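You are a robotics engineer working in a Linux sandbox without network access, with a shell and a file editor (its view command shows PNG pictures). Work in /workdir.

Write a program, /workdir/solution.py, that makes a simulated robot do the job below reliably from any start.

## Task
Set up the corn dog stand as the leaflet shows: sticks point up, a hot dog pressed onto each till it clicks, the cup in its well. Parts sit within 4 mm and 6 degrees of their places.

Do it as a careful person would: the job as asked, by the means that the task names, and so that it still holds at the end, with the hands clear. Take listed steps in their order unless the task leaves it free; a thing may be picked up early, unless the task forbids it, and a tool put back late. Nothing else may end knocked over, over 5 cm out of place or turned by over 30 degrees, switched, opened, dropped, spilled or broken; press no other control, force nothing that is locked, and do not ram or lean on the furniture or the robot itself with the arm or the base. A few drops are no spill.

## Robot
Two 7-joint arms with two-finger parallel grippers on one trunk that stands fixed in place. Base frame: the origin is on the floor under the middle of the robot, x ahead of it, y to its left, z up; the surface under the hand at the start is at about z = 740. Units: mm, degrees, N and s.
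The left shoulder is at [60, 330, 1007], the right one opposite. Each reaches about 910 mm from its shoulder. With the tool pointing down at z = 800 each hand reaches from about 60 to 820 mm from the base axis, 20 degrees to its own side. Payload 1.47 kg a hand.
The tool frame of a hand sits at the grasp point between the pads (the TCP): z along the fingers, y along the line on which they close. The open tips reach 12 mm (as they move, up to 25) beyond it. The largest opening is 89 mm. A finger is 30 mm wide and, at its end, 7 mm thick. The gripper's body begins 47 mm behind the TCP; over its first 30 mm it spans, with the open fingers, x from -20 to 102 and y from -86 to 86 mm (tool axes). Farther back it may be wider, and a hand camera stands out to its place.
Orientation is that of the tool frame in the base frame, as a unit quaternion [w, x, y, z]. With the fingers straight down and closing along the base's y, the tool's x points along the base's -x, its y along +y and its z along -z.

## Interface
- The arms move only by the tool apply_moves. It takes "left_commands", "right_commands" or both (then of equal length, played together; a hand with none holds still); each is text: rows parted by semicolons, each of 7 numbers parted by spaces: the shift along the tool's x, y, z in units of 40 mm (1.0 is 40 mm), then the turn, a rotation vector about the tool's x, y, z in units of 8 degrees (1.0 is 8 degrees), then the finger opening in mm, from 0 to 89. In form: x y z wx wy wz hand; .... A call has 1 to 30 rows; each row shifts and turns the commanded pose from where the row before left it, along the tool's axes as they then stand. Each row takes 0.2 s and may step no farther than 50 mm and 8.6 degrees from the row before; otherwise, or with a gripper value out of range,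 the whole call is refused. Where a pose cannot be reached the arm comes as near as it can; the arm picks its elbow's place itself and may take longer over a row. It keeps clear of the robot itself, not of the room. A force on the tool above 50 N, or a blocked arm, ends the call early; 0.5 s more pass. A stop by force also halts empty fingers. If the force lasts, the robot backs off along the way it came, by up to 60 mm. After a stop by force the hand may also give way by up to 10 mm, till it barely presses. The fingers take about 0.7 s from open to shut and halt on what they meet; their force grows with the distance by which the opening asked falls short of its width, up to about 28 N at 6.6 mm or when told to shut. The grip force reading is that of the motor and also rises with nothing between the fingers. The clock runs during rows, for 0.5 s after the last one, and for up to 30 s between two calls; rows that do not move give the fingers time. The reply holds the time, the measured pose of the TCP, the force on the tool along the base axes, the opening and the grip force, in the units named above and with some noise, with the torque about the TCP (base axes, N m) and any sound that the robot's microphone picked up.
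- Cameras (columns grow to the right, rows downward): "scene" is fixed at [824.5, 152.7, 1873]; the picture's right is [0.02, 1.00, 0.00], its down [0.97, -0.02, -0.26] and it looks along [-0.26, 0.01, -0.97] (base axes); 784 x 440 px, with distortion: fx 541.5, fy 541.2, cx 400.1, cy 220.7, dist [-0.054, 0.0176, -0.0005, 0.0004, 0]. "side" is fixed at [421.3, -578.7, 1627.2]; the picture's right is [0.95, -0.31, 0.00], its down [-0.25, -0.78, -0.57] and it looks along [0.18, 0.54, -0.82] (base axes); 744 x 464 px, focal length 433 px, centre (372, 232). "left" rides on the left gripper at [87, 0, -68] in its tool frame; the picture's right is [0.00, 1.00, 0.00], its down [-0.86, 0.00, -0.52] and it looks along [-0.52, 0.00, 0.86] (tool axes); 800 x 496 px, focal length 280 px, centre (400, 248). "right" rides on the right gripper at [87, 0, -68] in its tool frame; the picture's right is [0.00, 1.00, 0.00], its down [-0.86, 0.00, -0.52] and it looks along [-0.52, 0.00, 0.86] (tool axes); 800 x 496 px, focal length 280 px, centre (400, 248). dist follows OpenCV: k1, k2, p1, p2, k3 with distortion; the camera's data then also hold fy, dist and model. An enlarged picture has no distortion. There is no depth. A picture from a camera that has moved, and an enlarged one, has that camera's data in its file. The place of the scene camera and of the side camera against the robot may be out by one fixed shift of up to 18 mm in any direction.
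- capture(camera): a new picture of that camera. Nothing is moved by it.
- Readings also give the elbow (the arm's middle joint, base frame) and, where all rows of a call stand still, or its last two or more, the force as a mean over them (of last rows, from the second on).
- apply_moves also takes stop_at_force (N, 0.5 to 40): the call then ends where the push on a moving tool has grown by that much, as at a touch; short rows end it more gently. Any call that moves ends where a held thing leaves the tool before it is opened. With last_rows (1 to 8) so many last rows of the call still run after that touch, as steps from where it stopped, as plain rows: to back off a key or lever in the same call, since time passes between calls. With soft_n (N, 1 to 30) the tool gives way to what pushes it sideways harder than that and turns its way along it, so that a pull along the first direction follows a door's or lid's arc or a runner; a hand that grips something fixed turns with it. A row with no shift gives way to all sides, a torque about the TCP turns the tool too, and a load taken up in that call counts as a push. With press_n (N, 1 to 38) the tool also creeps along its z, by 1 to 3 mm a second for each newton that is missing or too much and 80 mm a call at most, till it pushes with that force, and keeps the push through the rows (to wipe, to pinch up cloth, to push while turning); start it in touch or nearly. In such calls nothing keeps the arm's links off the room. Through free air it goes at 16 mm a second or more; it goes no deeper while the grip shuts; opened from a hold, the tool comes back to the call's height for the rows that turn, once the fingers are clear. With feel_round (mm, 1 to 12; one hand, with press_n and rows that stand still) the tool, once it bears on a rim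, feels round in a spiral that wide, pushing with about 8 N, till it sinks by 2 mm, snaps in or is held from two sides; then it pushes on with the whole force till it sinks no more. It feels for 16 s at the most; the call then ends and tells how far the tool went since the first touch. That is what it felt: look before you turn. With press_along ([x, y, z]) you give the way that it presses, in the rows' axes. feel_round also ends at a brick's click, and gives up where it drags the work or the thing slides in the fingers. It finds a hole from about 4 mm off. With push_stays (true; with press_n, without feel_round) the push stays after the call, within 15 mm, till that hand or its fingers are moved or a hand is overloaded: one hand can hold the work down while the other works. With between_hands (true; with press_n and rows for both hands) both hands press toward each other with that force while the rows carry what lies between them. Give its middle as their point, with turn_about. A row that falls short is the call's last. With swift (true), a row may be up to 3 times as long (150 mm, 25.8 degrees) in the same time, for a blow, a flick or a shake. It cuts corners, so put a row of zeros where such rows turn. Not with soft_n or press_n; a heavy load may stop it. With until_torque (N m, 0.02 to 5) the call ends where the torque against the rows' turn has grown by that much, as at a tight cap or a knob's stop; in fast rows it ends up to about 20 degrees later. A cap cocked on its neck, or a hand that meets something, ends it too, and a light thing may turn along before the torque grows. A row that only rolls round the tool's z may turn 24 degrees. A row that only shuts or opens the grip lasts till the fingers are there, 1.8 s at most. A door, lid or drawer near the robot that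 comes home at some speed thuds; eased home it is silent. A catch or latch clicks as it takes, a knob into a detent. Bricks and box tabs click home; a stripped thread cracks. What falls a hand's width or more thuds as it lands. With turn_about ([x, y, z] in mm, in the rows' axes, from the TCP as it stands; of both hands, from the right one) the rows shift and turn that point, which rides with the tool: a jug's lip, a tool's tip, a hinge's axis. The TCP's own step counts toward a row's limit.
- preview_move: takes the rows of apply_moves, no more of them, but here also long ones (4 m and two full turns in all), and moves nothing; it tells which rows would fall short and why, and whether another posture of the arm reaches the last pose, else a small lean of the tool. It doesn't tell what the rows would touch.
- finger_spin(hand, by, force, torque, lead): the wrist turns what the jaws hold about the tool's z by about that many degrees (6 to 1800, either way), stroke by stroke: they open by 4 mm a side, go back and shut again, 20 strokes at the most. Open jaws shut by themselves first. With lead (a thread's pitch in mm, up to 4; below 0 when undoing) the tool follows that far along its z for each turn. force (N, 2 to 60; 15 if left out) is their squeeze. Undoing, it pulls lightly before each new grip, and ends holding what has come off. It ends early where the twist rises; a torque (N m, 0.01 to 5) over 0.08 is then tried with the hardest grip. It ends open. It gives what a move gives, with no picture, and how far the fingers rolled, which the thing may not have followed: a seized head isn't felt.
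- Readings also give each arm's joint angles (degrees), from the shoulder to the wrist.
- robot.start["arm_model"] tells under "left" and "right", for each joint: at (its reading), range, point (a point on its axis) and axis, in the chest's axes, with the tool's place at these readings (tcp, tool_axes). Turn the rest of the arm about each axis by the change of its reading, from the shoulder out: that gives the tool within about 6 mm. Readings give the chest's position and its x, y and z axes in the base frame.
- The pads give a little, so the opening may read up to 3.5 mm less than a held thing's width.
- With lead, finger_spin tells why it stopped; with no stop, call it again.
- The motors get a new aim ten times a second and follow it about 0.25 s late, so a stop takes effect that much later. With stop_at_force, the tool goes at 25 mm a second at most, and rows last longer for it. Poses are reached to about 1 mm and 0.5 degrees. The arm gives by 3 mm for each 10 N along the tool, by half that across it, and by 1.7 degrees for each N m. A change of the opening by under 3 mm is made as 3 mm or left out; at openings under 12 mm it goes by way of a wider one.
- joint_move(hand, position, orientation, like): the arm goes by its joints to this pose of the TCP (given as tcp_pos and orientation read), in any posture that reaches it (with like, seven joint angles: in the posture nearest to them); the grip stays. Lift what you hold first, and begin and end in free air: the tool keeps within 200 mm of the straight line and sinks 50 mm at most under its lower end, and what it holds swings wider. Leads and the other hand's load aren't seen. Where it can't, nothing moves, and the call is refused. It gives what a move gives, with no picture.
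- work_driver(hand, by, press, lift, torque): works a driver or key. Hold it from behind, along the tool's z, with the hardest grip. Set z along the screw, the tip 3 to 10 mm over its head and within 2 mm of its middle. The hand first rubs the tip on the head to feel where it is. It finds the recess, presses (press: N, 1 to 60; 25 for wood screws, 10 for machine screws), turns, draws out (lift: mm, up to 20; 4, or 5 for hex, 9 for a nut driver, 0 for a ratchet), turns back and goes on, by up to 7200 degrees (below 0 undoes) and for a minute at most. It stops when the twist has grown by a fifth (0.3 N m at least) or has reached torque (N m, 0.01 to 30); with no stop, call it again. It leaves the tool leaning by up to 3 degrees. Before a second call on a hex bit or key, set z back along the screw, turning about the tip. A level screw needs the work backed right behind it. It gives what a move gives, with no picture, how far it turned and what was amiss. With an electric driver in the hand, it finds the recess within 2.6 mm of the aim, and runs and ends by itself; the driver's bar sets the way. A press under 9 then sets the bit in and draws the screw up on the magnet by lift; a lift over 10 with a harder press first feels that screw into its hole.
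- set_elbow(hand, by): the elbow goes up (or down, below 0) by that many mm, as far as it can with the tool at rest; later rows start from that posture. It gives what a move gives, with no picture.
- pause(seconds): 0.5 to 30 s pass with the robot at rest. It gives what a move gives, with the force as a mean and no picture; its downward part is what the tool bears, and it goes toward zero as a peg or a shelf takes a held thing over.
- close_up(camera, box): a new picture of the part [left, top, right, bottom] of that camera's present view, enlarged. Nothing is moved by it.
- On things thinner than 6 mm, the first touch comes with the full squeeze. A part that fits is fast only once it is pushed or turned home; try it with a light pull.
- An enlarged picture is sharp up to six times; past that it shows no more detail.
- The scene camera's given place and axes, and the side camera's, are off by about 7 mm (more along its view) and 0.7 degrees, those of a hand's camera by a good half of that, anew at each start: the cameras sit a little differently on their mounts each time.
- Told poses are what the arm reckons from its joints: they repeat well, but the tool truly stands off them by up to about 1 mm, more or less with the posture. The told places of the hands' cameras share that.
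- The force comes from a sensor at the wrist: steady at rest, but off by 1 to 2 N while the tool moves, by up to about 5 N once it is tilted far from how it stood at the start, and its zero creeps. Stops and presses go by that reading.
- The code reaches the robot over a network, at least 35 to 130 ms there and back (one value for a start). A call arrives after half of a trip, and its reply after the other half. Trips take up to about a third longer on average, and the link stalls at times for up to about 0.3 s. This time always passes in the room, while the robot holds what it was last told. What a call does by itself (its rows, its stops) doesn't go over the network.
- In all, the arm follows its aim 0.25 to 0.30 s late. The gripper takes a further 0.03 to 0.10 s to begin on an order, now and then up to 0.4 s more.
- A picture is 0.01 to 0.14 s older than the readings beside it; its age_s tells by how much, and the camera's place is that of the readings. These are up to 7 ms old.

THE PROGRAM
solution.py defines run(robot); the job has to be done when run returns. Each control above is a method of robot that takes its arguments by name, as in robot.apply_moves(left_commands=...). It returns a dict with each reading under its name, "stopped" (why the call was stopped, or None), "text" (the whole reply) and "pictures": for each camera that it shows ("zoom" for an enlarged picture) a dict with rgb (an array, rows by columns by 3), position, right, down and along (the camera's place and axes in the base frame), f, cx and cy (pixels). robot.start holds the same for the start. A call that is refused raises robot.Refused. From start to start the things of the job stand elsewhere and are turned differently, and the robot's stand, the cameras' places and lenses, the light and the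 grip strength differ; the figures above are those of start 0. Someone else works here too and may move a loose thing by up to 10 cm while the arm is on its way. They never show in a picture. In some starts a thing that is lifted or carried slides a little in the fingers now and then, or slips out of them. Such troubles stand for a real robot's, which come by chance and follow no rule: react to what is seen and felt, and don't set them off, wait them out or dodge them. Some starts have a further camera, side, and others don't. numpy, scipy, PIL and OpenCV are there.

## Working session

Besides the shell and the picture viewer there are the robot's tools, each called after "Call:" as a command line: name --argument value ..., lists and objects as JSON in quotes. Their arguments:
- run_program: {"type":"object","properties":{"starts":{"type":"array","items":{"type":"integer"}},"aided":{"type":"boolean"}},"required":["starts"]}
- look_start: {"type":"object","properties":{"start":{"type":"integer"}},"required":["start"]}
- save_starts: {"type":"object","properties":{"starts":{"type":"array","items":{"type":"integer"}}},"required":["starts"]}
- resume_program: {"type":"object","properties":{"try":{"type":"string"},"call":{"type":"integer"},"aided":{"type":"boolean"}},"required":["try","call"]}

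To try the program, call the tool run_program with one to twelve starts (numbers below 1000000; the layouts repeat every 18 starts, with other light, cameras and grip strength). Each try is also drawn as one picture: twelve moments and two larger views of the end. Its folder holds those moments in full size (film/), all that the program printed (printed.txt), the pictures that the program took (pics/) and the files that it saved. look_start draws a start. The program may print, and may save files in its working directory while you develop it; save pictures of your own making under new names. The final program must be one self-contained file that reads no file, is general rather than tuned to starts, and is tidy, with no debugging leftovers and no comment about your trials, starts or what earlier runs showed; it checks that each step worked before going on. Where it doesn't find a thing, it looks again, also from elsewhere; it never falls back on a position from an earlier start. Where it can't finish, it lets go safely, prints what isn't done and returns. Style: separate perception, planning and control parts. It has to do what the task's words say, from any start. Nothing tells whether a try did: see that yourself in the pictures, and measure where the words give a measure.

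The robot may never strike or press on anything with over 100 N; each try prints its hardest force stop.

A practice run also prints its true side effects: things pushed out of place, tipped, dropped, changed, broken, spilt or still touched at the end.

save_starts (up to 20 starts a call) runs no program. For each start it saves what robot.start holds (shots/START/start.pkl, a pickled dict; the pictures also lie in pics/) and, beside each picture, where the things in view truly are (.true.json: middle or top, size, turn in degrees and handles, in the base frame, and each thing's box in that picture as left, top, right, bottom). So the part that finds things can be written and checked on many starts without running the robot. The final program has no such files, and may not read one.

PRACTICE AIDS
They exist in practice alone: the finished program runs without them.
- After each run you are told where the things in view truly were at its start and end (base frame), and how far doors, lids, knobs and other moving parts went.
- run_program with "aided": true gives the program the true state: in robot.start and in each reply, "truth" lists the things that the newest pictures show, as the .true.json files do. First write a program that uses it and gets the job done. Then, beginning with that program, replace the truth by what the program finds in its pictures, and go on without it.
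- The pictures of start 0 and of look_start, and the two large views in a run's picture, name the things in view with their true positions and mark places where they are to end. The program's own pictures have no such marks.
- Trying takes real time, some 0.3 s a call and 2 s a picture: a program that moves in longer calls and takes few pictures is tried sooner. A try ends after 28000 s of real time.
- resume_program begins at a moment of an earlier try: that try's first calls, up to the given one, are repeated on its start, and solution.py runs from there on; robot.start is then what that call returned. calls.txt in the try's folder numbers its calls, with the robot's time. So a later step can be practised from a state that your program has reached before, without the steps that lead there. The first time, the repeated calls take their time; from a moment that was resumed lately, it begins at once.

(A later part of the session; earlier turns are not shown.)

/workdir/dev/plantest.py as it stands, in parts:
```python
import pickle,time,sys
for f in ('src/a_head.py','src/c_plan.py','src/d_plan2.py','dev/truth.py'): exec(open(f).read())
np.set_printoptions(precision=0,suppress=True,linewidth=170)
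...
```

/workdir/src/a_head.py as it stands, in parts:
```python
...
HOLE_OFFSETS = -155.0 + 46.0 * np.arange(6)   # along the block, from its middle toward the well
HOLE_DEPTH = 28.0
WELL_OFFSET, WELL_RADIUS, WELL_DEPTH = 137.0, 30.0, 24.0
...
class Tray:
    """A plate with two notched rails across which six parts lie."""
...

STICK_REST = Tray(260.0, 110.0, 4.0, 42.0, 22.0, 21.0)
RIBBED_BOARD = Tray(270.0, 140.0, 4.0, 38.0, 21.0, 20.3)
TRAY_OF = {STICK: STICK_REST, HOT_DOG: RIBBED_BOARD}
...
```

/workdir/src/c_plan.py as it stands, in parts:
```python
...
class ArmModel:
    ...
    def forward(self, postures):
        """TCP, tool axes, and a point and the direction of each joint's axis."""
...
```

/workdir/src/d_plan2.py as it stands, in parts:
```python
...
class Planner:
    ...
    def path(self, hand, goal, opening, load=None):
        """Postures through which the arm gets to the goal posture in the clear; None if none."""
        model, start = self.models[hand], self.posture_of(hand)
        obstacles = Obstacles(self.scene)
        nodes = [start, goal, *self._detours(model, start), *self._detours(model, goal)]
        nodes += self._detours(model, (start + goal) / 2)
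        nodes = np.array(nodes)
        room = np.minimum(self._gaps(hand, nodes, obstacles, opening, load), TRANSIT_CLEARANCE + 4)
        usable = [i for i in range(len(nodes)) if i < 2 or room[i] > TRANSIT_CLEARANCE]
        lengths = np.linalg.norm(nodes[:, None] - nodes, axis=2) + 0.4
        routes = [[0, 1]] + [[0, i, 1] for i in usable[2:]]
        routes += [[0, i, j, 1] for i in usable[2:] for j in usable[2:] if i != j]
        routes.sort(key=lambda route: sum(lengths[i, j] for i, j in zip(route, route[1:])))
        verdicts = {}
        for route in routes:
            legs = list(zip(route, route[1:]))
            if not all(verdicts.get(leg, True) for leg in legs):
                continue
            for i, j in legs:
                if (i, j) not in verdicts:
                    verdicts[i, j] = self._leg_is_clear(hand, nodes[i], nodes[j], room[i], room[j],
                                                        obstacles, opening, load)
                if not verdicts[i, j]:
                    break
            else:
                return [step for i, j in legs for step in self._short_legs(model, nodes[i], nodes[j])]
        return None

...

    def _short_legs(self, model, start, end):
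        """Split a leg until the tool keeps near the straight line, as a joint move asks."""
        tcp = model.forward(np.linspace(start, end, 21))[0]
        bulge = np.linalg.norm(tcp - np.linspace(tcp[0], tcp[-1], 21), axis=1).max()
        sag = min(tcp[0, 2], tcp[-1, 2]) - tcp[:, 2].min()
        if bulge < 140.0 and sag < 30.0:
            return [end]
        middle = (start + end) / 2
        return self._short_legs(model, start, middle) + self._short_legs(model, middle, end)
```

Call:
resume_program --try "004_start0" --call 12

```text
start 0: the program ran to its end; ended at 39 s after 19 calls; force stops 0; side effects: skewer is still touched; picture: runs/006_start0/film.png
truly, at the start (base frame, mm): skewer block middle [615.0, 90.0, 758.0], turned -15.0 degrees; pointed stick middle [577.0, 349.0, 761.0], turned 170.0 degrees; pointed stick middle [619.0, 342.0, 761.0], turned 170.0 degrees; pointed stick middle [661.0, 334.0, 761.0], turned 170.0 degrees; pointed stick middle [703.0, 326.0, 761.0], turned 170.0 degrees; pointed stick middle [746.0, 318.0, 761.0], turned 170.0 degrees; pointed stick middle [788.0, 310.0, 761.0], turned 170.0 degrees; dipping cup middle [485.0, -142.0, 805.0], turned 123.0 degrees; hot dog middle [466.0, -344.0, 760.0], turned -165.0 degrees; hot dog middle [508.0, -334.0, 760.0], turned -165.0 degrees; hot dog middle [550.0, -325.0, 760.0], turned -165.0 degrees; hot dog middle [592.0, -315.0, 760.0], turned -165.0 degrees; hot dog middle [633.0, -306.0, 760.0], turned -165.0 degrees; hot dog middle [675.0, -296.0, 760.0], turned -165.0 degrees; ribbed board middle [571.0, -320.0, 750.0], turned -77.0 degrees
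truly, at the end (base frame, mm): skewer block middle [615.0, 90.0, 758.0], turned -15.0 degrees; pointed stick middle [554.0, 106.0, 967.0], turned -14.0 degrees; pointed stick middle [618.0, 341.0, 761.0], turned 170.0 degrees; pointed stick middle [661.0, 333.0, 761.0], turned 170.0 degrees; pointed stick middle [703.0, 326.0, 761.0], turned 170.0 degrees; pointed stick middle [745.0, 318.0, 761.0], turned 170.0 degrees; pointed stick middle [787.0, 310.0, 761.0], turned 170.0 degrees; dipping cup middle [485.0, -142.0, 805.0], turned 123.0 degrees; hot dog middle [466.0, -344.0, 760.0], turned -165.0 degrees; hot dog middle [508.0, -334.0, 760.0], turned -165.0 degrees; hot dog middle [550.0, -325.0, 760.0], turned -165.0 degrees; hot dog middle [592.0, -315.0, 760.0], turned -165.0 degrees; hot dog middle [633.0, -306.0, 760.0], turned -165.0 degrees; hot dog middle [675.0, -296.0, 760.0], turned -165.0 degrees; stick rest middle [682.0, 329.0, 751.0], turned -101.0 degrees; muffin middle [475.0, -830.0, 756.0], turned -40.0 degrees
3]
ok back [-20.3   5.5  50.  123.4  13.5  30.6 127. ] 6.636355876922607
    28.1 joint    l [548.9  19.2 942.3] F [-0.1, 0.3, 0.1] T [-0.03, 0.01, -0.01] w 5.6 27.2 | None 
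        dq [ 3.3 -0.5 -3.3 -0.2  2.3  0.2 -1.7] dp [ 0.1 -0.2 -0.1]
ok share 0.25 [-19.2   9.6  52.  128.3  22.8  12.7 129.9] 4.511592149734497
    29.2 joint    l [558.5  27.4 926.8] F [0.2, 0.1, 0.3] T [0.0, 0.06, -0.02] w 5.6 27.0 | None 
        dq [ 1.4 -0.  -0.8 -0.5  4.  -0.1 -3.3] dp [ 0.5  0.4 -0.1]
ok share 0.50 [-18.2  13.6  54.  133.3  32.1  -5.3 132.7] 2.276433229446411
    30.4 joint    l [557.5  59.8 907.8] F [0.4, 1.5, 0.4] T [-0.11, 0.06, -0.13] w 5.6 27.0 | None 
        dq [ 0.  -0.   0.  -0.2  0.7  0.2 -0.7] dp [ 0.5  0.5 -0. ]
ok share 0.75 [-17.1  17.7  56.  138.2  41.4 -23.2 135.6] 3.5766305923461914
    31.6 joint    l [540.2 109.5 889.7] F [0.5, 0.6, 0.6] T [-0.04, 0.12, -0.08] w 5.6 27.0 | None 
        dq [ 0.2 -0.3 -0.2  0.1 -0.4  0.3  0.2] dp [-0.6 -0.4  0.1]
ok share 1.00 [-16.1  21.8  58.  143.2  50.8 -41.1 138.4] 2.8472328186035156
REFUSED family [ 146.4   13.  -130.3  142.6  -53.2   -7.5 -119.2] it found no way there; nothing moved 3.4480347633361816
REFUSED family [ 114.8   12.8  -93.7  118.3 -164.   -13.3   -2. ] it found no way there; nothing moved 1.6104857921600342
REFUSED family [ -27.5  -10.4   42.6  138.9  -72.4   -5.  -102.4] it found no way there; nothing moved 1.984602451324463
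REFUSED family [ -64.1  -13.8   81.9  119.9 -149.4  -13.4  -17.7] it found no way there; nothing moved 1.6001648902893066
REFUSED family [-97.9  15.  119.7 136.6 -92.2  14.2 -93. ] it found no way there; nothing moved 1.9606716632843018
    35.0 joint    l [540.8 109.  990.1] F [0.3, 0.2, 0.4] T [-0.01, 0.1, -0.03] w 5.6 27.0 | None 
        dq [-29.7   0.2  29.9   0.2  -1.   -0.2   1.1] dp [ 0.  -0.9  0.5]
ok family [ 70.5  -0.3 -28.8 130.2  98.6 -20.5  98.7] 7.6807873249053955
    35.9 joint    l [540.9 109.5 989.9] F [0.2, 0.3, 0.6] T [-0.02, 0.1, -0.04] w 5.6 27.2 | None 
        dq [-2.   0.   2.1  0.3 -1.3 -0.3  1.4] dp [ 0.1 -0.4  0.3]
ok family [ 42.7  -0.2  -1.  130.2  98.8 -20.4  98.6] 2.859252452850342
REFUSED family [-35.7 -13.9  70.9 142.7  52.6  -7.6 150.4] it found no way there; nothing moved 1.9780566692352295
    38.9 joint    l [541.2 109.8 989.5] F [0.1, 0.1, 0.1] T [-0.03, 0.03, -0.03] w 5.6 27.4 | None 
        dq [  0.7   1.2   2.9   1.4 -15.5  -0.2  16.6] dp [ 0.4 -0.1 -0.1]
ok family [-65.4 -10.9  93.3 118.  167.9 -13.2  28.4] 8.378403186798096
```

```bash
cd /workdir; d=$(ls -d runs/* | tail -1); echo $d; grep -v joint $d/printed.txt
```

```text
runs/006_start0
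REFUSED same [-16.1  21.8  58.  143.2  50.8 -41.1 138.4] it found no way there; nothing moved 1.198352336883545
REFUSED again [-16.1  21.8  58.  143.2  50.8 -41.1 138.4] it found no way there; nothing moved 1.223402976989746
REFUSED up20 [-17.5  16.3  59.6 142.8  54.6 -36.2 137.2] it found no way there; nothing moved 1.1250579357147217
REFUSED up60 [-19.3   5.4  61.2 140.4  66.  -25.7 130.6] it found no way there; nothing moved 0.8879368305206299
        dq [ 0.6  1.2 -0.2  0.1 -1.7 -1.2  1. ] dp [-0.1 -1.2  0.1]
ok up120 [-43.  -26.9  75.  138.   74.8   5.9 134.7] 6.718664884567261
        dq [ 3.4 -0.2 -3.4  0.   1.1  0.  -0.8] dp [-0.3 -1.  -0.3]
ok back [-20.3   5.5  50.  123.4  13.5  30.6 127. ] 6.636355876922607
        dq [ 3.3 -0.5 -3.3 -0.2  2.3  0.2 -1.7] dp [ 0.1 -0.2 -0.1]
ok share 0.25 [-19.2   9.6  52.  128.3  22.8  12.7 129.9] 4.511592149734497
        dq [ 1.4 -0.  -0.8 -0.5  4.  -0.1 -3.3] dp [ 0.5  0.4 -0.1]
ok share 0.50 [-18.2  13.6  54.  133.3  32.1  -5.3 132.7] 2.276433229446411
        dq [ 0.  -0.   0.  -0.2  0.7  0.2 -0.7] dp [ 0.5  0.5 -0. ]
ok share 0.75 [-17.1  17.7  56.  138.2  41.4 -23.2 135.6] 3.5766305923461914
        dq [ 0.2 -0.3 -0.2  0.1 -0.4  0.3  0.2] dp [-0.6 -0.4  0.1]
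ok share 1.00 [-16.1  21.8  58.  143.2  50.8 -41.1 138.4] 2.8472328186035156
REFUSED family [ 146.4   13.  -130.3  142.6  -53.2   -7.5 -119.2] it found no way there; nothing moved 3.4480347633361816
REFUSED family [ 114.8   12.8  -93.7  118.3 -164.   -13.3   -2. ] it found no way there; nothing moved 1.6104857921600342
REFUSED family [ -27.5  -10.4   42.6  138.9  -72.4   -5.  -102.4] it found no way there; nothing moved 1.984602451324463
REFUSED family [ -64.1  -13.8   81.9  119.9 -149.4  -13.4  -17.7] it found no way there; nothing moved 1.6001648902893066
REFUSED family [-97.9  15.  119.7 136.6 -92.2  14.2 -93. ] it found no way there; nothing moved 1.9606716632843018
        dq [-29.7   0.2  29.9   0.2  -1.   -0.2   1.1] dp [ 0.  -0.9  0.5]
ok family [ 70.5  -0.3 -28.8 130.2  98.6 -20.5  98.7] 7.6807873249053955
        dq [-2.   0.   2.1  0.3 -1.3 -0.3  1.4] dp [ 0.1 -0.4  0.3]
ok family [ 42.7  -0.2  -1.  130.2  98.8 -20.4  98.6] 2.859252452850342
REFUSED family [-35.7 -13.9  70.9 142.7  52.6  -7.6 150.4] it found no way there; nothing moved 1.9780566692352295
        dq [  0.7   1.2   2.9   1.4 -15.5  -0.2  16.6] dp [ 0.4 -0.1 -0.1]
ok family [-65.4 -10.9  93.3 118.  167.9 -13.2  28.4] 8.378403186798096
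```

```bash
cd /workdir; python3 - <<'E'
import re
p='src/a_head.py'; s=open(p).read()
s=s.replace('HOLE_DEPTH = 28.0','HOLE_DEPTH = 30.0').replace('Tray(260.0, 110.0, 4.0,','Tray(260.0, 110.0, 6.0,').replace('Tray(270.0, 140.0, 4.0,','Tray(270.0, 140.0, 6.0,')
open(p,'w').write(s)
p='src/d_plan2.py'; s=open(p).read()
s=s.replace('''                return [step for i, j in legs for step in self._short_legs(model, nodes[i], nodes[j])]''','''                return [step for i, j in legs for step in self._short_legs(model, nodes[i], nodes[j], load)]''')
s=s[:s.index('    def _short_legs')]+'''    def _short_legs(self, model, start, end, load):
        """Split a leg until the tool keeps near the direct way, as a joint move asks."""
        tcp, axes, _, _ = model.forward(np.linspace(start, end, 21))
        bulge = np.linalg.norm(tcp - np.linspace(tcp[0], tcp[-1], 21), axis=1).max()
        sag = min(tcp[0, 2], tcp[-1, 2]) - tcp[:, 2].min()
        turns = Rotation.from_matrix(axes[0].T @ axes)
        direct = Rotation.from_rotvec(np.linspace(np.zeros(3), turns[-1].as_rotvec(), 21))
        wobble = (direct.inv() * turns).magnitude().max()
        if bulge < 140.0 and sag < 30.0 and (load is None or wobble < np.radians(4.5)):
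            return [end]
        middle = (start + end) / 2
        return self._short_legs(model, start, middle, load) + self._short_legs(model, middle, end, load)

'''
open(p,'w').write(s)
p='dev/p3.py'; s=open(p).read()
s=s.replace('-28 if','-30 if'); open(p,'w').write(s)
E
cat src/a_head.py src/c_plan.py src/d_plan2.py dev/truth.py dev/aided1.py dev/p3.py > solution.py
```

```text
(no output)
```

Call:
run_program --starts '[0]' --aided true

```text
start 0: the program ran to its end; ended at 156 s after 131 calls; force stops 0; side effects: none; picture: runs/007_start0/film.png
truly, at the start (base frame, mm): skewer block middle [615.0, 90.0, 758.0], turned -15.0 degrees; pointed stick middle [577.0, 349.0, 761.0], turned 170.0 degrees; pointed stick middle [619.0, 342.0, 761.0], turned 170.0 degrees; pointed stick middle [661.0, 334.0, 761.0], turned 170.0 degrees; pointed stick middle [703.0, 326.0, 761.0], turned 170.0 degrees; pointed stick middle [746.0, 318.0, 761.0], turned 170.0 degrees; pointed stick middle [788.0, 310.0, 761.0], turned 170.0 degrees; dipping cup middle [485.0, -142.0, 805.0], turned 123.0 degrees; hot dog middle [466.0, -344.0, 760.0], turned -165.0 degrees; hot dog middle [508.0, -334.0, 760.0], turned -165.0 degrees; hot dog middle [550.0, -325.0, 760.0], turned -165.0 degrees; hot dog middle [592.0, -315.0, 760.0], turned -165.0 degrees; hot dog middle [633.0, -306.0, 760.0], turned -165.0 degrees; hot dog middle [675.0, -296.0, 760.0], turned -165.0 degrees; ribbed board middle [571.0, -320.0, 750.0], turned -77.0 degrees
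truly, at the end (base frame, mm): skewer block middle [615.0, 90.0, 758.0], turned -15.0 degrees; pointed stick middle [553.0, 109.0, 821.0], turned -22.0 degrees; pointed stick middle [509.0, 118.0, 821.0], turned -83.0 degrees; pointed stick middle [661.0, 334.0, 761.0], turned 169.0 degrees; pointed stick middle [703.0, 326.0, 761.0], turned 169.0 degrees; pointed stick middle [746.0, 318.0, 761.0], turned 170.0 degrees; pointed stick middle [788.0, 310.0, 761.0], turned 170.0 degrees; dipping cup middle [748.0, 54.0, 817.0], turned -176.0 degrees; hot dog middle [552.0, 111.0, 895.0], turned 73.0 degrees; hot dog middle [507.0, 116.0, 895.0], turned -10.0 degrees; hot dog middle [550.0, -325.0, 760.0], turned -165.0 degrees; hot dog middle [592.0, -315.0, 760.0], turned -165.0 degrees; hot dog middle [633.0, -306.0, 760.0], turned -165.0 degrees; hot dog middle [675.0, -296.0, 760.0], turned -165.0 degrees; muffin middle [475.0, -830.0, 756.0], turned -40.0 degrees; muffin middle [560.0, -820.0, 756.0], turned 10.0 degrees
[55.  -0.  97.3] [-0.5  0.  -0.9]
   134.6 grip     l [ 341.   620.8 1072.3] F [0.1, 0.1, 0.1] T [-0.02, 0.01, 0.01] w 88.7 0.1 | None 
   136.0 joint    l [ 584.3  298.3 1034.9] F [0.6, -0.3, -0.9] T [0.01, 0.08, -0.01] w 88.7 0.2 | None 
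        dq [ 1.8  0.  -1.7  0.1 -0.1 -0.   0. ] dp [-0.3 -0.8 -1.4]
   137.3 joint    l [ 485.1 -141.7 1041.7] F [-0.1, -0.6, -0.5] T [0.02, -0.01, -0.01] w 88.7 0.1 | None 
        dq [ 0.8 -0.1 -0.8 -0.4 -0.1  0.4  0.3] dp [-0.2 -0.7 -0. ]
   138.5 joint    l [ 485.5 -141.3  912.1] F [-0.7, -0.5, -0.3] T [0.06, -0.08, 0.05] w 88.7 0.1 | None 
        dq [ 0.9 -0.3 -1.2 -0.1  1.2  0.2 -0.8] dp [ 0.2 -0.3  0.4]
   141.8 move     l [ 484.9 -140.1  851.8] F [-0.3, -0.3, -0.2] T [0.02, -0.04, 0.03] w 88.7 0.0 | None 
   143.2 grip     l [ 484.9 -140.   851.8] F [-0.2, -0.7, -0.3] T [0.06, -0.02, 0.02] w 57.2 27.9 | None 
   144.9 move     l [ 485.1 -141.9  912.3] F [-0.7, -0.5, -1.8] T [0.04, -0.08, 0.04] w 57.2 28.1 | None 
     truth dipping cup [484.0, -144.0, 866.0] 123.0 0 [801.0, 931.0] expected [ 484.9 -142.9  865.6]
   146.2 joint    l [629.2 -56.8 960. ] F [-0.9, -0.2, -1.2] T [0.07, -0.12, 0.08] w 57.2 27.4 | None 
        dq [-0.4  0.2  0.5 -0.2 -0.5  0.3  0.1] dp [ 0.3  1.  -0.1]
   147.4 joint    l [746.4  54.7 909.1] F [-0.2, 0.1, -1.1] T [-0.01, 0.0, 0.0] w 57.2 27.8 | None 
        dq [ 0.7 -0.  -1.  -0.2  0.5  0.3 -0.1] dp [-0.2 -0.5  0.4]
     truth dipping cup [748.0, 55.0, 862.0] -177.0 0 [797.0, 928.0] expected [747.   54.1 862.4]
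   151.2 move     l [747.2  55.7 863.6] F [-0.4, 0.3, 0.0] T [0.04, -0.02, 0.03] w 57.2 27.5 | stopped in row 13 (left hand): the force on the tool changed by as much as was asked; the commanded pose now lies on the row's line, as far along as the tool got ["stopped in row 13 (left hand): the force on the tool changed by as much as was asked; the commanded pose now lies on the row's line, as far along as the tool got"]
     truth dipping cup [748.0, 54.0, 817.0] -176.0 0 [752.0, 882.0] expected [748.   55.  816.9]
   152.6 grip     l [746.   55.4 863.5] F [-0.1, 0.3, 0.1] T [-0.03, 0.0, -0.01] w 66.4 0.0 | None 
   154.0 move     l [747.   55.5 918.2] F [-0.3, 0.2, -0.6] T [-0.04, -0.07, 0.0] w 66.4 0.1 | None 
     truth dipping cup [748.0, 54.0, 817.0] -176.0 0 [752.0, 882.0] expected [747.3  54.5 817. ]
   156.2 joint    l [ 340.6  620.6 1072.2] F [-0.3, -0.3, -0.2] T [0.04, -0.05, 0.01] w 66.4 0.0 | None 
        dq [ 0.7 -0.1 -0.6  0.1 -0.2 -0.1  0.3] dp [-0.4 -0.   0.1]
```

```bash
cd /workdir; d=$(ls -d runs/* | tail -1); echo $d; grep -v -e joint -e dq $d/printed.txt | cut -c1-260
```

```text
runs/007_start0
<class 'list'> [{'name': 'skewer block', 'centre': [615.0, 90.0, 758.0], 'size': [360.0, 100.0, 36.0], 'yaw': -15.0, 'tilt': 0, 'foot_top_z': [740.0, 776.0]}, {'name': 'pointed stick', 'centre': [577.0, 349.0, 761.0], 'size': [6.0, 6.0, 150.0], 'yaw': 170.0, '
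== pointed stick 0 40 [65.1 -0.  74.7] [-0.8  0.  -0.6]
     8.5 grip     l [ 338.8  617.6 1010. ] F [0.6, 0.2, 0.1] T [-0.03, 0.09, 0.0] w 19.6 0.1 | None 
    13.6 move     l [572.9 326.8 776.9] F [0.9, 0.2, 0.6] T [-0.08, 0.1, 0.08] w 19.6 0.0 | None 
    15.1 grip     l [572.9 326.7 776.6] F [0.9, 0.3, 0.7] T [-0.09, 0.1, 0.08] w 5.6 26.9 | None 
    16.7 move     l [572.6 325.6 836.3] F [0.9, 0.6, 0.6] T [-0.13, 0.11, 0.07] w 5.6 27.0 | None 
     truth pointed stick [576.0, 349.0, 821.0] 29.0 90 [817.0, 824.0] expected [576.7 348.2 821. ]
     truth pointed stick [554.0, 106.0, 866.0] -15.0 0 [791.0, 941.0] expected [554.1 106.5 866.3]
    25.8 move     l [540.2 110.5 844.1] F [1.4, 0.4, 1.5] T [-0.02, 0.02, -0.05] w 5.6 27.2 | stopped in row 13 (left hand): the force on the tool changed by as much as was asked; the commanded pose now lies on the row's line, as far along as the tool got ["st
     truth pointed stick [555.0, 106.0, 821.0] -15.0 1 [746.0, 896.0] expected [555.  106.4 821.2]
    27.1 grip     l [539.4 110.6 844.2] F [0.5, 0.5, 0.6] T [-0.04, 0.12, -0.07] w 20.0 0.0 | None 
    28.5 move     l [489.3 123.7 861.8] F [0.5, 0.3, 0.8] T [-0.01, 0.14, -0.04] w 20.0 0.0 | None 
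     truth pointed stick [554.0, 107.0, 821.0] -15.0 0 [746.0, 896.0] expected [554.1 106.3 821. ]
== pointed stick 1 40 [65.1 -0.  74.7] [-0.8  0.  -0.6]
    30.0 grip     l [489.6 123.5 861.8] F [0.3, 0.2, 0.5] T [-0.01, 0.09, -0.03] w 20.0 0.1 | None 
    38.8 move     l [614.5 319.6 776.8] F [0.9, 0.2, 0.5] T [-0.07, 0.11, 0.09] w 20.0 0.1 | None 
    40.0 grip     l [614.5 319.5 776.8] F [1.0, 0.1, 0.8] T [-0.09, 0.13, 0.1] w 5.6 26.6 | None 
    41.9 move     l [614.4 319.3 835.7] F [0.8, 0.1, 0.5] T [-0.07, 0.1, 0.07] w 5.6 26.6 | None 
     truth pointed stick [618.0, 342.0, 820.0] 163.0 90 [817.0, 823.0] expected [618.4 341.8 820.3]
     truth pointed stick [509.0, 118.0, 867.0] -86.0 0 [792.0, 942.0] expected [509.3 118.2 866.2]
    51.3 move     l [508.5 133.5 843.7] F [-0.4, -0.3, 1.0] T [0.04, -0.05, 0.06] w 5.6 26.7 | stopped in row 13 (left hand): the force on the tool changed by as much as was asked; the commanded pose now lies on the row's line, as far along as the tool got ["s
     truth pointed stick [510.0, 118.0, 821.0] -85.0 1 [746.0, 896.0] expected [509.9 118.2 820.8]
    52.7 grip     l [508.5 133.5 843.6] F [-0.7, -0.4, 0.1] T [0.05, -0.06, 0.08] w 20.0 0.1 | None 
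    54.1 move     l [503.7 185.8 861.6] F [-0.4, -0.5, 0.0] T [0.03, -0.03, 0.05] w 20.0 0.1 | None 
     truth pointed stick [510.0, 119.0, 821.0] -85.0 0 [746.0, 896.0] expected [509.7 118.2 821. ]
== hot dog 0 32 [61.1  0.  58.4] [-0.8 -0.  -0.5]
    59.5 grip     r [ 340.8 -620.7 1072.2] F [0.0, 0.0, 0.1] T [0.0, 0.0, 0.01] w 29.5 0.1 | None 
    67.3 move     r [ 471.5 -364.1  777.4] F [-0.1, 0.1, 0.0] T [-0.01, -0.03, 0.0] w 29.5 0.0 | None 
    68.6 grip     r [ 470.4 -364.1  777.6] F [0.1, 0.1, -0.1] T [-0.01, 0.0, 0.01] w 20.3 27.9 | None 
    70.2 move     r [ 470.2 -363.3  837.7] F [0.0, -0.1, -0.5] T [0.02, -0.01, 0.0] w 20.3 27.6 | None 
     truth hot dog [465.0, -343.0, 821.0] 132.0 90 [810.0, 832.0] expected [ 465.6 -343.6  820.6]
     truth hot dog [554.0, 106.0, 977.0] 85.0 0 [915.0, 1040.0] expected [553.5 106.3 978. ]
    77.2 move     r [553.4  89.3 969.2] F [0.0, 0.0, -0.6] T [0.0, -0.01, 0.01] w 20.3 27.9 | None 
    79.0 move     r [553.   89.3 948.7] F [-0.2, -0.2, -0.6] T [0.01, -0.02, -0.02] w 20.3 27.6 | None 
    80.6 move     r [552.7  89.8 933.4] F [-0.3, -0.1, -0.6] T [-0.01, -0.04, -0.03] w 20.3 27.7 | None 
    81.6 move     r [552.3  89.1 925.8] F [-0.2, 0.1, -0.5] T [-0.04, -0.02, -0.02] w 20.3 27.3 | None 
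    82.6 move     r [553.   89.2 921.9] F [0.0, -0.1, -0.7] T [0.01, -0.03, 0.0] w 20.3 28.3 | None 
    83.7 move     r [551.8  89.7 918.3] F [0.0, 1.2, 0.5] T [0.21, 0.04, 0.02] w 20.3 28.2 | None 
    84.7 move     r [553.6  89.  917.4] F [-0.8, 0.4, 5.2] T [0.18, 0.08, -0.01] w 20.3 28.4 | None 
    85.8 move     r [553.1  90.1 917.1] F [-0.9, -0.2, 14.9] T [0.22, 0.02, -0.03] w 20.3 27.9 | None 
    87.0 move     r [552.8  90.5 915.4] F [-0.9, -0.5, 27.7] T [0.44, 0.05, 0.01] w 20.3 27.7 | None ['heard: snap']
    88.4 move     r [553.1  88.9 901.9] F [-0.4, -0.1, 24.6] T [0.21, -0.15, -0.01] w 20.0 28.9 | None 
    89.5 move     r [553.2  88.8 894.6] F [0.1, 0.3, 22.4] T [0.47, -0.09, 0.0] w 20.0 27.6 | None 
     truth hot dog [555.0, 108.0, 895.0] 76.0 0 [832.0, 957.0] expected [554.8 105.8 874.3]
    91.4 grip     r [553.3  88.6 894.3] F [-0.1, 0.1, -0.7] T [0.05, -0.03, -0.03] w 30.1 0.2 | None 
    93.2 move     r [546.3  35.8 915.7] F [-0.3, -0.1, -0.2] T [0.01, -0.05, -0.04] w 30.1 0.0 | None 
     truth hot dog [555.0, 108.0, 895.0] 73.0 1 [833.0, 958.0] expected [554.1 106.3 893.5]
== hot dog 1 40 [55.2 -0.  68.1] [-0.8 -0.  -0.6]
    94.6 grip     r [546.2  36.1 915.6] F [-0.2, 0.0, -0.4] T [0.02, -0.03, -0.03] w 30.1 0.0 | None 
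   102.1 move     r [ 513.  -356.4  776.4] F [-0.2, -0.1, -0.3] T [0.03, -0.03, -0.02] w 30.1 0.1 | None 
   103.3 grip     r [ 513.  -356.5  776.6] F [-0.1, -0.3, -0.3] T [0.04, -0.01, -0.01] w 20.0 28.1 | None 
   105.2 move     r [ 513.1 -356.7  837.4] F [-0.2, 0.1, -0.9] T [0.01, -0.03, -0.01] w 20.0 27.6 | None 
     truth hot dog [507.0, -335.0, 821.0] 161.0 90 [810.0, 832.0] expected [ 507.9 -333.7  820.8]
     truth hot dog [509.0, 118.0, 978.0] 5.0 0 [916.0, 1041.0] expected [509.1 119.1 978.1]
   112.9 move     r [494.  116.3 972.3] F [-0.4, 0.1, -0.7] T [-0.02, -0.06, 0.0] w 20.0 27.4 | None 
   114.7 move     r [493.1 116.4 952.2] F [-0.3, 0.2, -0.6] T [-0.02, -0.05, -0.01] w 20.0 27.8 | None 
   116.1 move     r [492.9 116.9 936.5] F [-0.5, 0.5, -0.8] T [0.01, -0.14, -0.02] w 20.0 28.4 | None 
   117.2 move     r [493.2 117.2 929.4] F [0.0, 0.0, -0.7] T [0.02, -0.04, 0.02] w 20.0 28.1 | None 
   118.2 move     r [493.1 116.3 925.4] F [-0.3, 0.9, 0.0] T [0.09, -0.08, 0.0] w 20.0 27.9 | None 
   119.2 move     r [492.9 117.1 920.2] F [-0.3, 0.5, -0.5] T [0.04, -0.07, -0.01] w 20.0 27.4 | None 
   120.1 move     r [493.4 117.2 919.5] F [0.3, 1.3, 2.5] T [0.1, -0.14, -0.04] w 20.0 28.3 | None 
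   121.1 move     r [493.4 117.6 918.6] F [-0.7, 0.2, 11.0] T [-0.02, -0.21, -0.03] w 20.0 27.8 | None 
   122.3 move     r [493.5 118.4 917.5] F [-1.2, -1.1, 21.6] T [-0.17, -0.3, -0.01] w 20.0 28.1 | None ['heard: snap']
   123.7 move     r [492.4 118.9 909.2] F [-1.3, -0.3, 29.4] T [0.01, -0.76, 0.1] w 19.3 28.9 | None 
     truth hot dog [509.0, 120.0, 895.0] -7.0 0 [832.0, 957.0] expected [509.3 120.6 885.9]
   125.6 grip     r [493.2 118.9 908.2] F [-0.3, 0.1, -0.4] T [-0.01, -0.09, 0.0] w 29.5 0.2 | None 
   127.0 move     r [440.5 106.1 917.5] F [0.2, -0.1, -0.7] T [0.0, -0.05, 0.02] w 29.5 0.1 | None 
     truth hot dog [508.0, 116.0, 895.0] -10.0 2 [832.0, 958.0] expected [509.7 118.2 893.5]
== dipping cup 0 60 [55.  -0.  97.3] [-0.5  0.  -0.9]
   134.6 grip     l [ 341.   620.8 1072.3] F [0.1, 0.1, 0.1] T [-0.02, 0.01, 0.01] w 88.7 0.1 | None 
   141.8 move     l [ 484.9 -140.1  851.8] F [-0.3, -0.3, -0.2] T [0.02, -0.04, 0.03] w 88.7 0.0 | None 
   143.2 grip     l [ 484.9 -140.   851.8] F [-0.2, -0.7, -0.3] T [0.06, -0.02, 0.02] w 57.2 27.9 | None 
   144.9 move     l [ 485.1 -141.9  912.3] F [-0.7, -0.5, -1.8] T [0.04, -0.08, 0.04] w 57.2 28.1 | None 
     truth dipping cup [484.0, -144.0, 866.0] 123.0 0 [801.0, 931.0] expected [ 484.9 -142.9  865.6]
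     truth dipping cup [748.0, 55.0, 862.0] -177.0 0 [797.0, 928.0] expected [747.   54.1 862.4]
   151.2 move     l [747.2  55.7 863.6] F [-0.4, 0.3, 0.0] T [0.04, -0.02, 0.03] w 57.2 27.5 | stopped in row 13 (left hand): the force on the tool changed by as much as was asked; the commanded pose now lies on the row's line, as far along as the tool got ["s
     truth dipping cup [748.0, 54.0, 817.0] -176.0 0 [752.0, 882.0] expected [748.   55.  816.9]
   152.6 grip     l [746.   55.4 863.5] F [-0.1, 0.3, 0.1] T [-0.03, 0.0, -0.01] w 66.4 0.0 | None 
   154.0 move     l [747.   55.5 918.2] F [-0.3, 0.2, -0.6] T [-0.04, -0.07, 0.0] w 66.4 0.1 | None 
     truth dipping cup [748.0, 54.0, 817.0] -176.0 0 [752.0, 882.0] expected [747.3  54.5 817. ]
```

```bash
cd /workdir; ls; ls src dev runs; cat src/a_head.py
```

```text
dev
pics
runs
shots
solution.py
src
start0
summ.py
dev:
aided1.py
base.py
grid.py
kin.py
mont.py
p1.py
p2.py
p3.py
p4.py
p4x.py
p5.py
plantest.py
reach.py
t1.py
t2.py
t3.py
t4.py
t5.py
t6.py
t7.py
truth.py

runs:
002_start0
003_start0
004_start0
005_start0
006_start0
007_start0

src:
a_head.py
c_plan.py
d_plan2.py
"""Set up the corn dog stand: six sticks into the block, a hot dog onto each, the cup into its well.

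Units are mm, N and radians unless a name says otherwise; places are in the robot's base frame.
The file has five parts: geometry, perception, planning, control and the job itself.
"""
from dataclasses import dataclass, field, replace

import cv2
import numpy as np
from scipy import ndimage
from scipy.optimize import least_squares
from scipy.spatial.transform import Rotation

# ======================================================================================
# Geometry: the parts' dimensions and small helpers
# ======================================================================================

UP = np.array([0.0, 0.0, 1.0])
HANDS = ("left", "right")
NOMINAL_TABLE_Z = 740.0

BLOCK_SIZE = (360.0, 100.0, 36.0)
HOLE_OFFSETS = -155.0 + 46.0 * np.arange(6)   # along the block, from its middle toward the well
HOLE_DEPTH = 30.0
WELL_OFFSET, WELL_RADIUS, WELL_DEPTH = 137.0, 30.0, 24.0


@dataclass(frozen=True)
class Kind:
    """A kind of round part."""
    name: str
    radius: float
    length: float
    opening: float        # finger opening for taking it and for letting it go


STICK = Kind("stick", 3.0, 150.0, 20.0)
HOT_DOG = Kind("hot dog", 10.7, 125.0, 30.0)
CUP = Kind("cup", 29.0, 130.0, 67.0)


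@dataclass(frozen=True)
class Tray:
    """A plate with two notched rails across which six parts lie."""
    length: float
    width: float
    plate: float          # thickness of the plate
    rail_offset: float    # from the middle line to the middle of a rail
    rail_top: float       # height of the pegs on the rails
    part_height: float    # height of the axis of a part in its notches


STICK_REST = Tray(260.0, 110.0, 6.0, 42.0, 22.0, 21.0)
RIBBED_BOARD = Tray(270.0, 140.0, 6.0, 38.0, 21.0, 20.3)
TRAY_OF = {STICK: STICK_REST, HOT_DOG: RIBBED_BOARD}
RAIL_WIDTH = 10.0
LEAFLET_WIDTH, LEAFLET_DEPTH, LEAFLET_HEIGHT = 440.0, 160.0, 270.0


def unit(vector):
    vector = np.asarray(vector, float)
    return vector / np.linalg.norm(vector, axis=-1, keepdims=True)


def heading(angle):
    return np.array([np.cos(angle), np.sin(angle), 0.0])


def bearing(vector):
    return float(np.arctan2(vector[1], vector[0]))


def turn(rotation_vector):
    return Rotation.from_rotvec(rotation_vector).as_matrix()


def axes_from(z_axis, x_hint):
    """The rotation matrix with this z axis and its x axis nearest to the hint."""
    z = unit(z_axis)
    x = unit(np.asarray(x_hint, float) - z * np.dot(x_hint, z))
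    return np.column_stack([x, np.cross(z, x), z])


def angle_between(a, b):
    return float(np.arccos(np.clip(np.dot(unit(a), unit(b)), -1.0, 1.0)))


@dataclass(frozen=True, eq=False)
class Pose:
    """A frame: its origin and its axes as columns."""
    p: np.ndarray
    R: np.ndarray

    def to_base(self, points):
        return np.asarray(points, float) @ self.R.T + self.p

    def to_local(self, points):
        return (np.asarray(points, float) - self.p) @ self.R

    def shifted(self, shift):
        return Pose(self.p + shift, self.R)

    def __matmul__(self, other):
        return Pose(self.to_base(other.p), self.R @ other.R)

    def inverse(self):
        return Pose(-self.p @ self.R, self.R.T)


def flat_pose(x, y, z, yaw):
    return Pose(np.array([x, y, z], float), turn(UP * yaw))


@dataclass(frozen=True, eq=False)
class Part:
    """A round part: its foot (the end that goes down) and the axis from there to its head."""
    kind: Kind
    foot: np.ndarray
    axis: np.ndarray

    def at(self, distance):
        return self.foot + np.multiply.outer(distance, self.axis)

    @property
    def middle(self):
        return self.at(self.kind.length / 2)

    @property
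    def head(self):
        return self.at(self.kind.length)

    def moved(self, pose):
        return Part(self.kind, pose.to_base(self.foot), pose.R @ self.axis)


@dataclass
class Scene:
    """What is known of the table."""
    table_z: float = NOMINAL_TABLE_Z
    block: Pose = None                             # middle of the top face, x toward the well
    trays: dict = field(default_factory=dict)      # Tray -> Pose on the table, x along the rails
    leaflet: Pose = None                           # middle of its front foot, x toward its back
    cup: Part = None
    loose: list = field(default_factory=list)      # sticks and hot dogs that lie about
    sticks: dict = field(default_factory=dict)     # hole number -> the stick that stands in it
    hot_dogs: dict = field(default_factory=dict)   # hole number -> the hot dog on that stick

    def hole(self, number):
        return self.block.to_base([HOLE_OFFSETS[number], 0.0, 0.0])

    def well(self):
        return self.block.to_base([WELL_OFFSET, 0.0, 0.0])

    def parts(self):
        cups = [self.cup] if self.cup else []
        return [*self.loose, *self.sticks.values(), *self.hot_dogs.values(), *cups]
```

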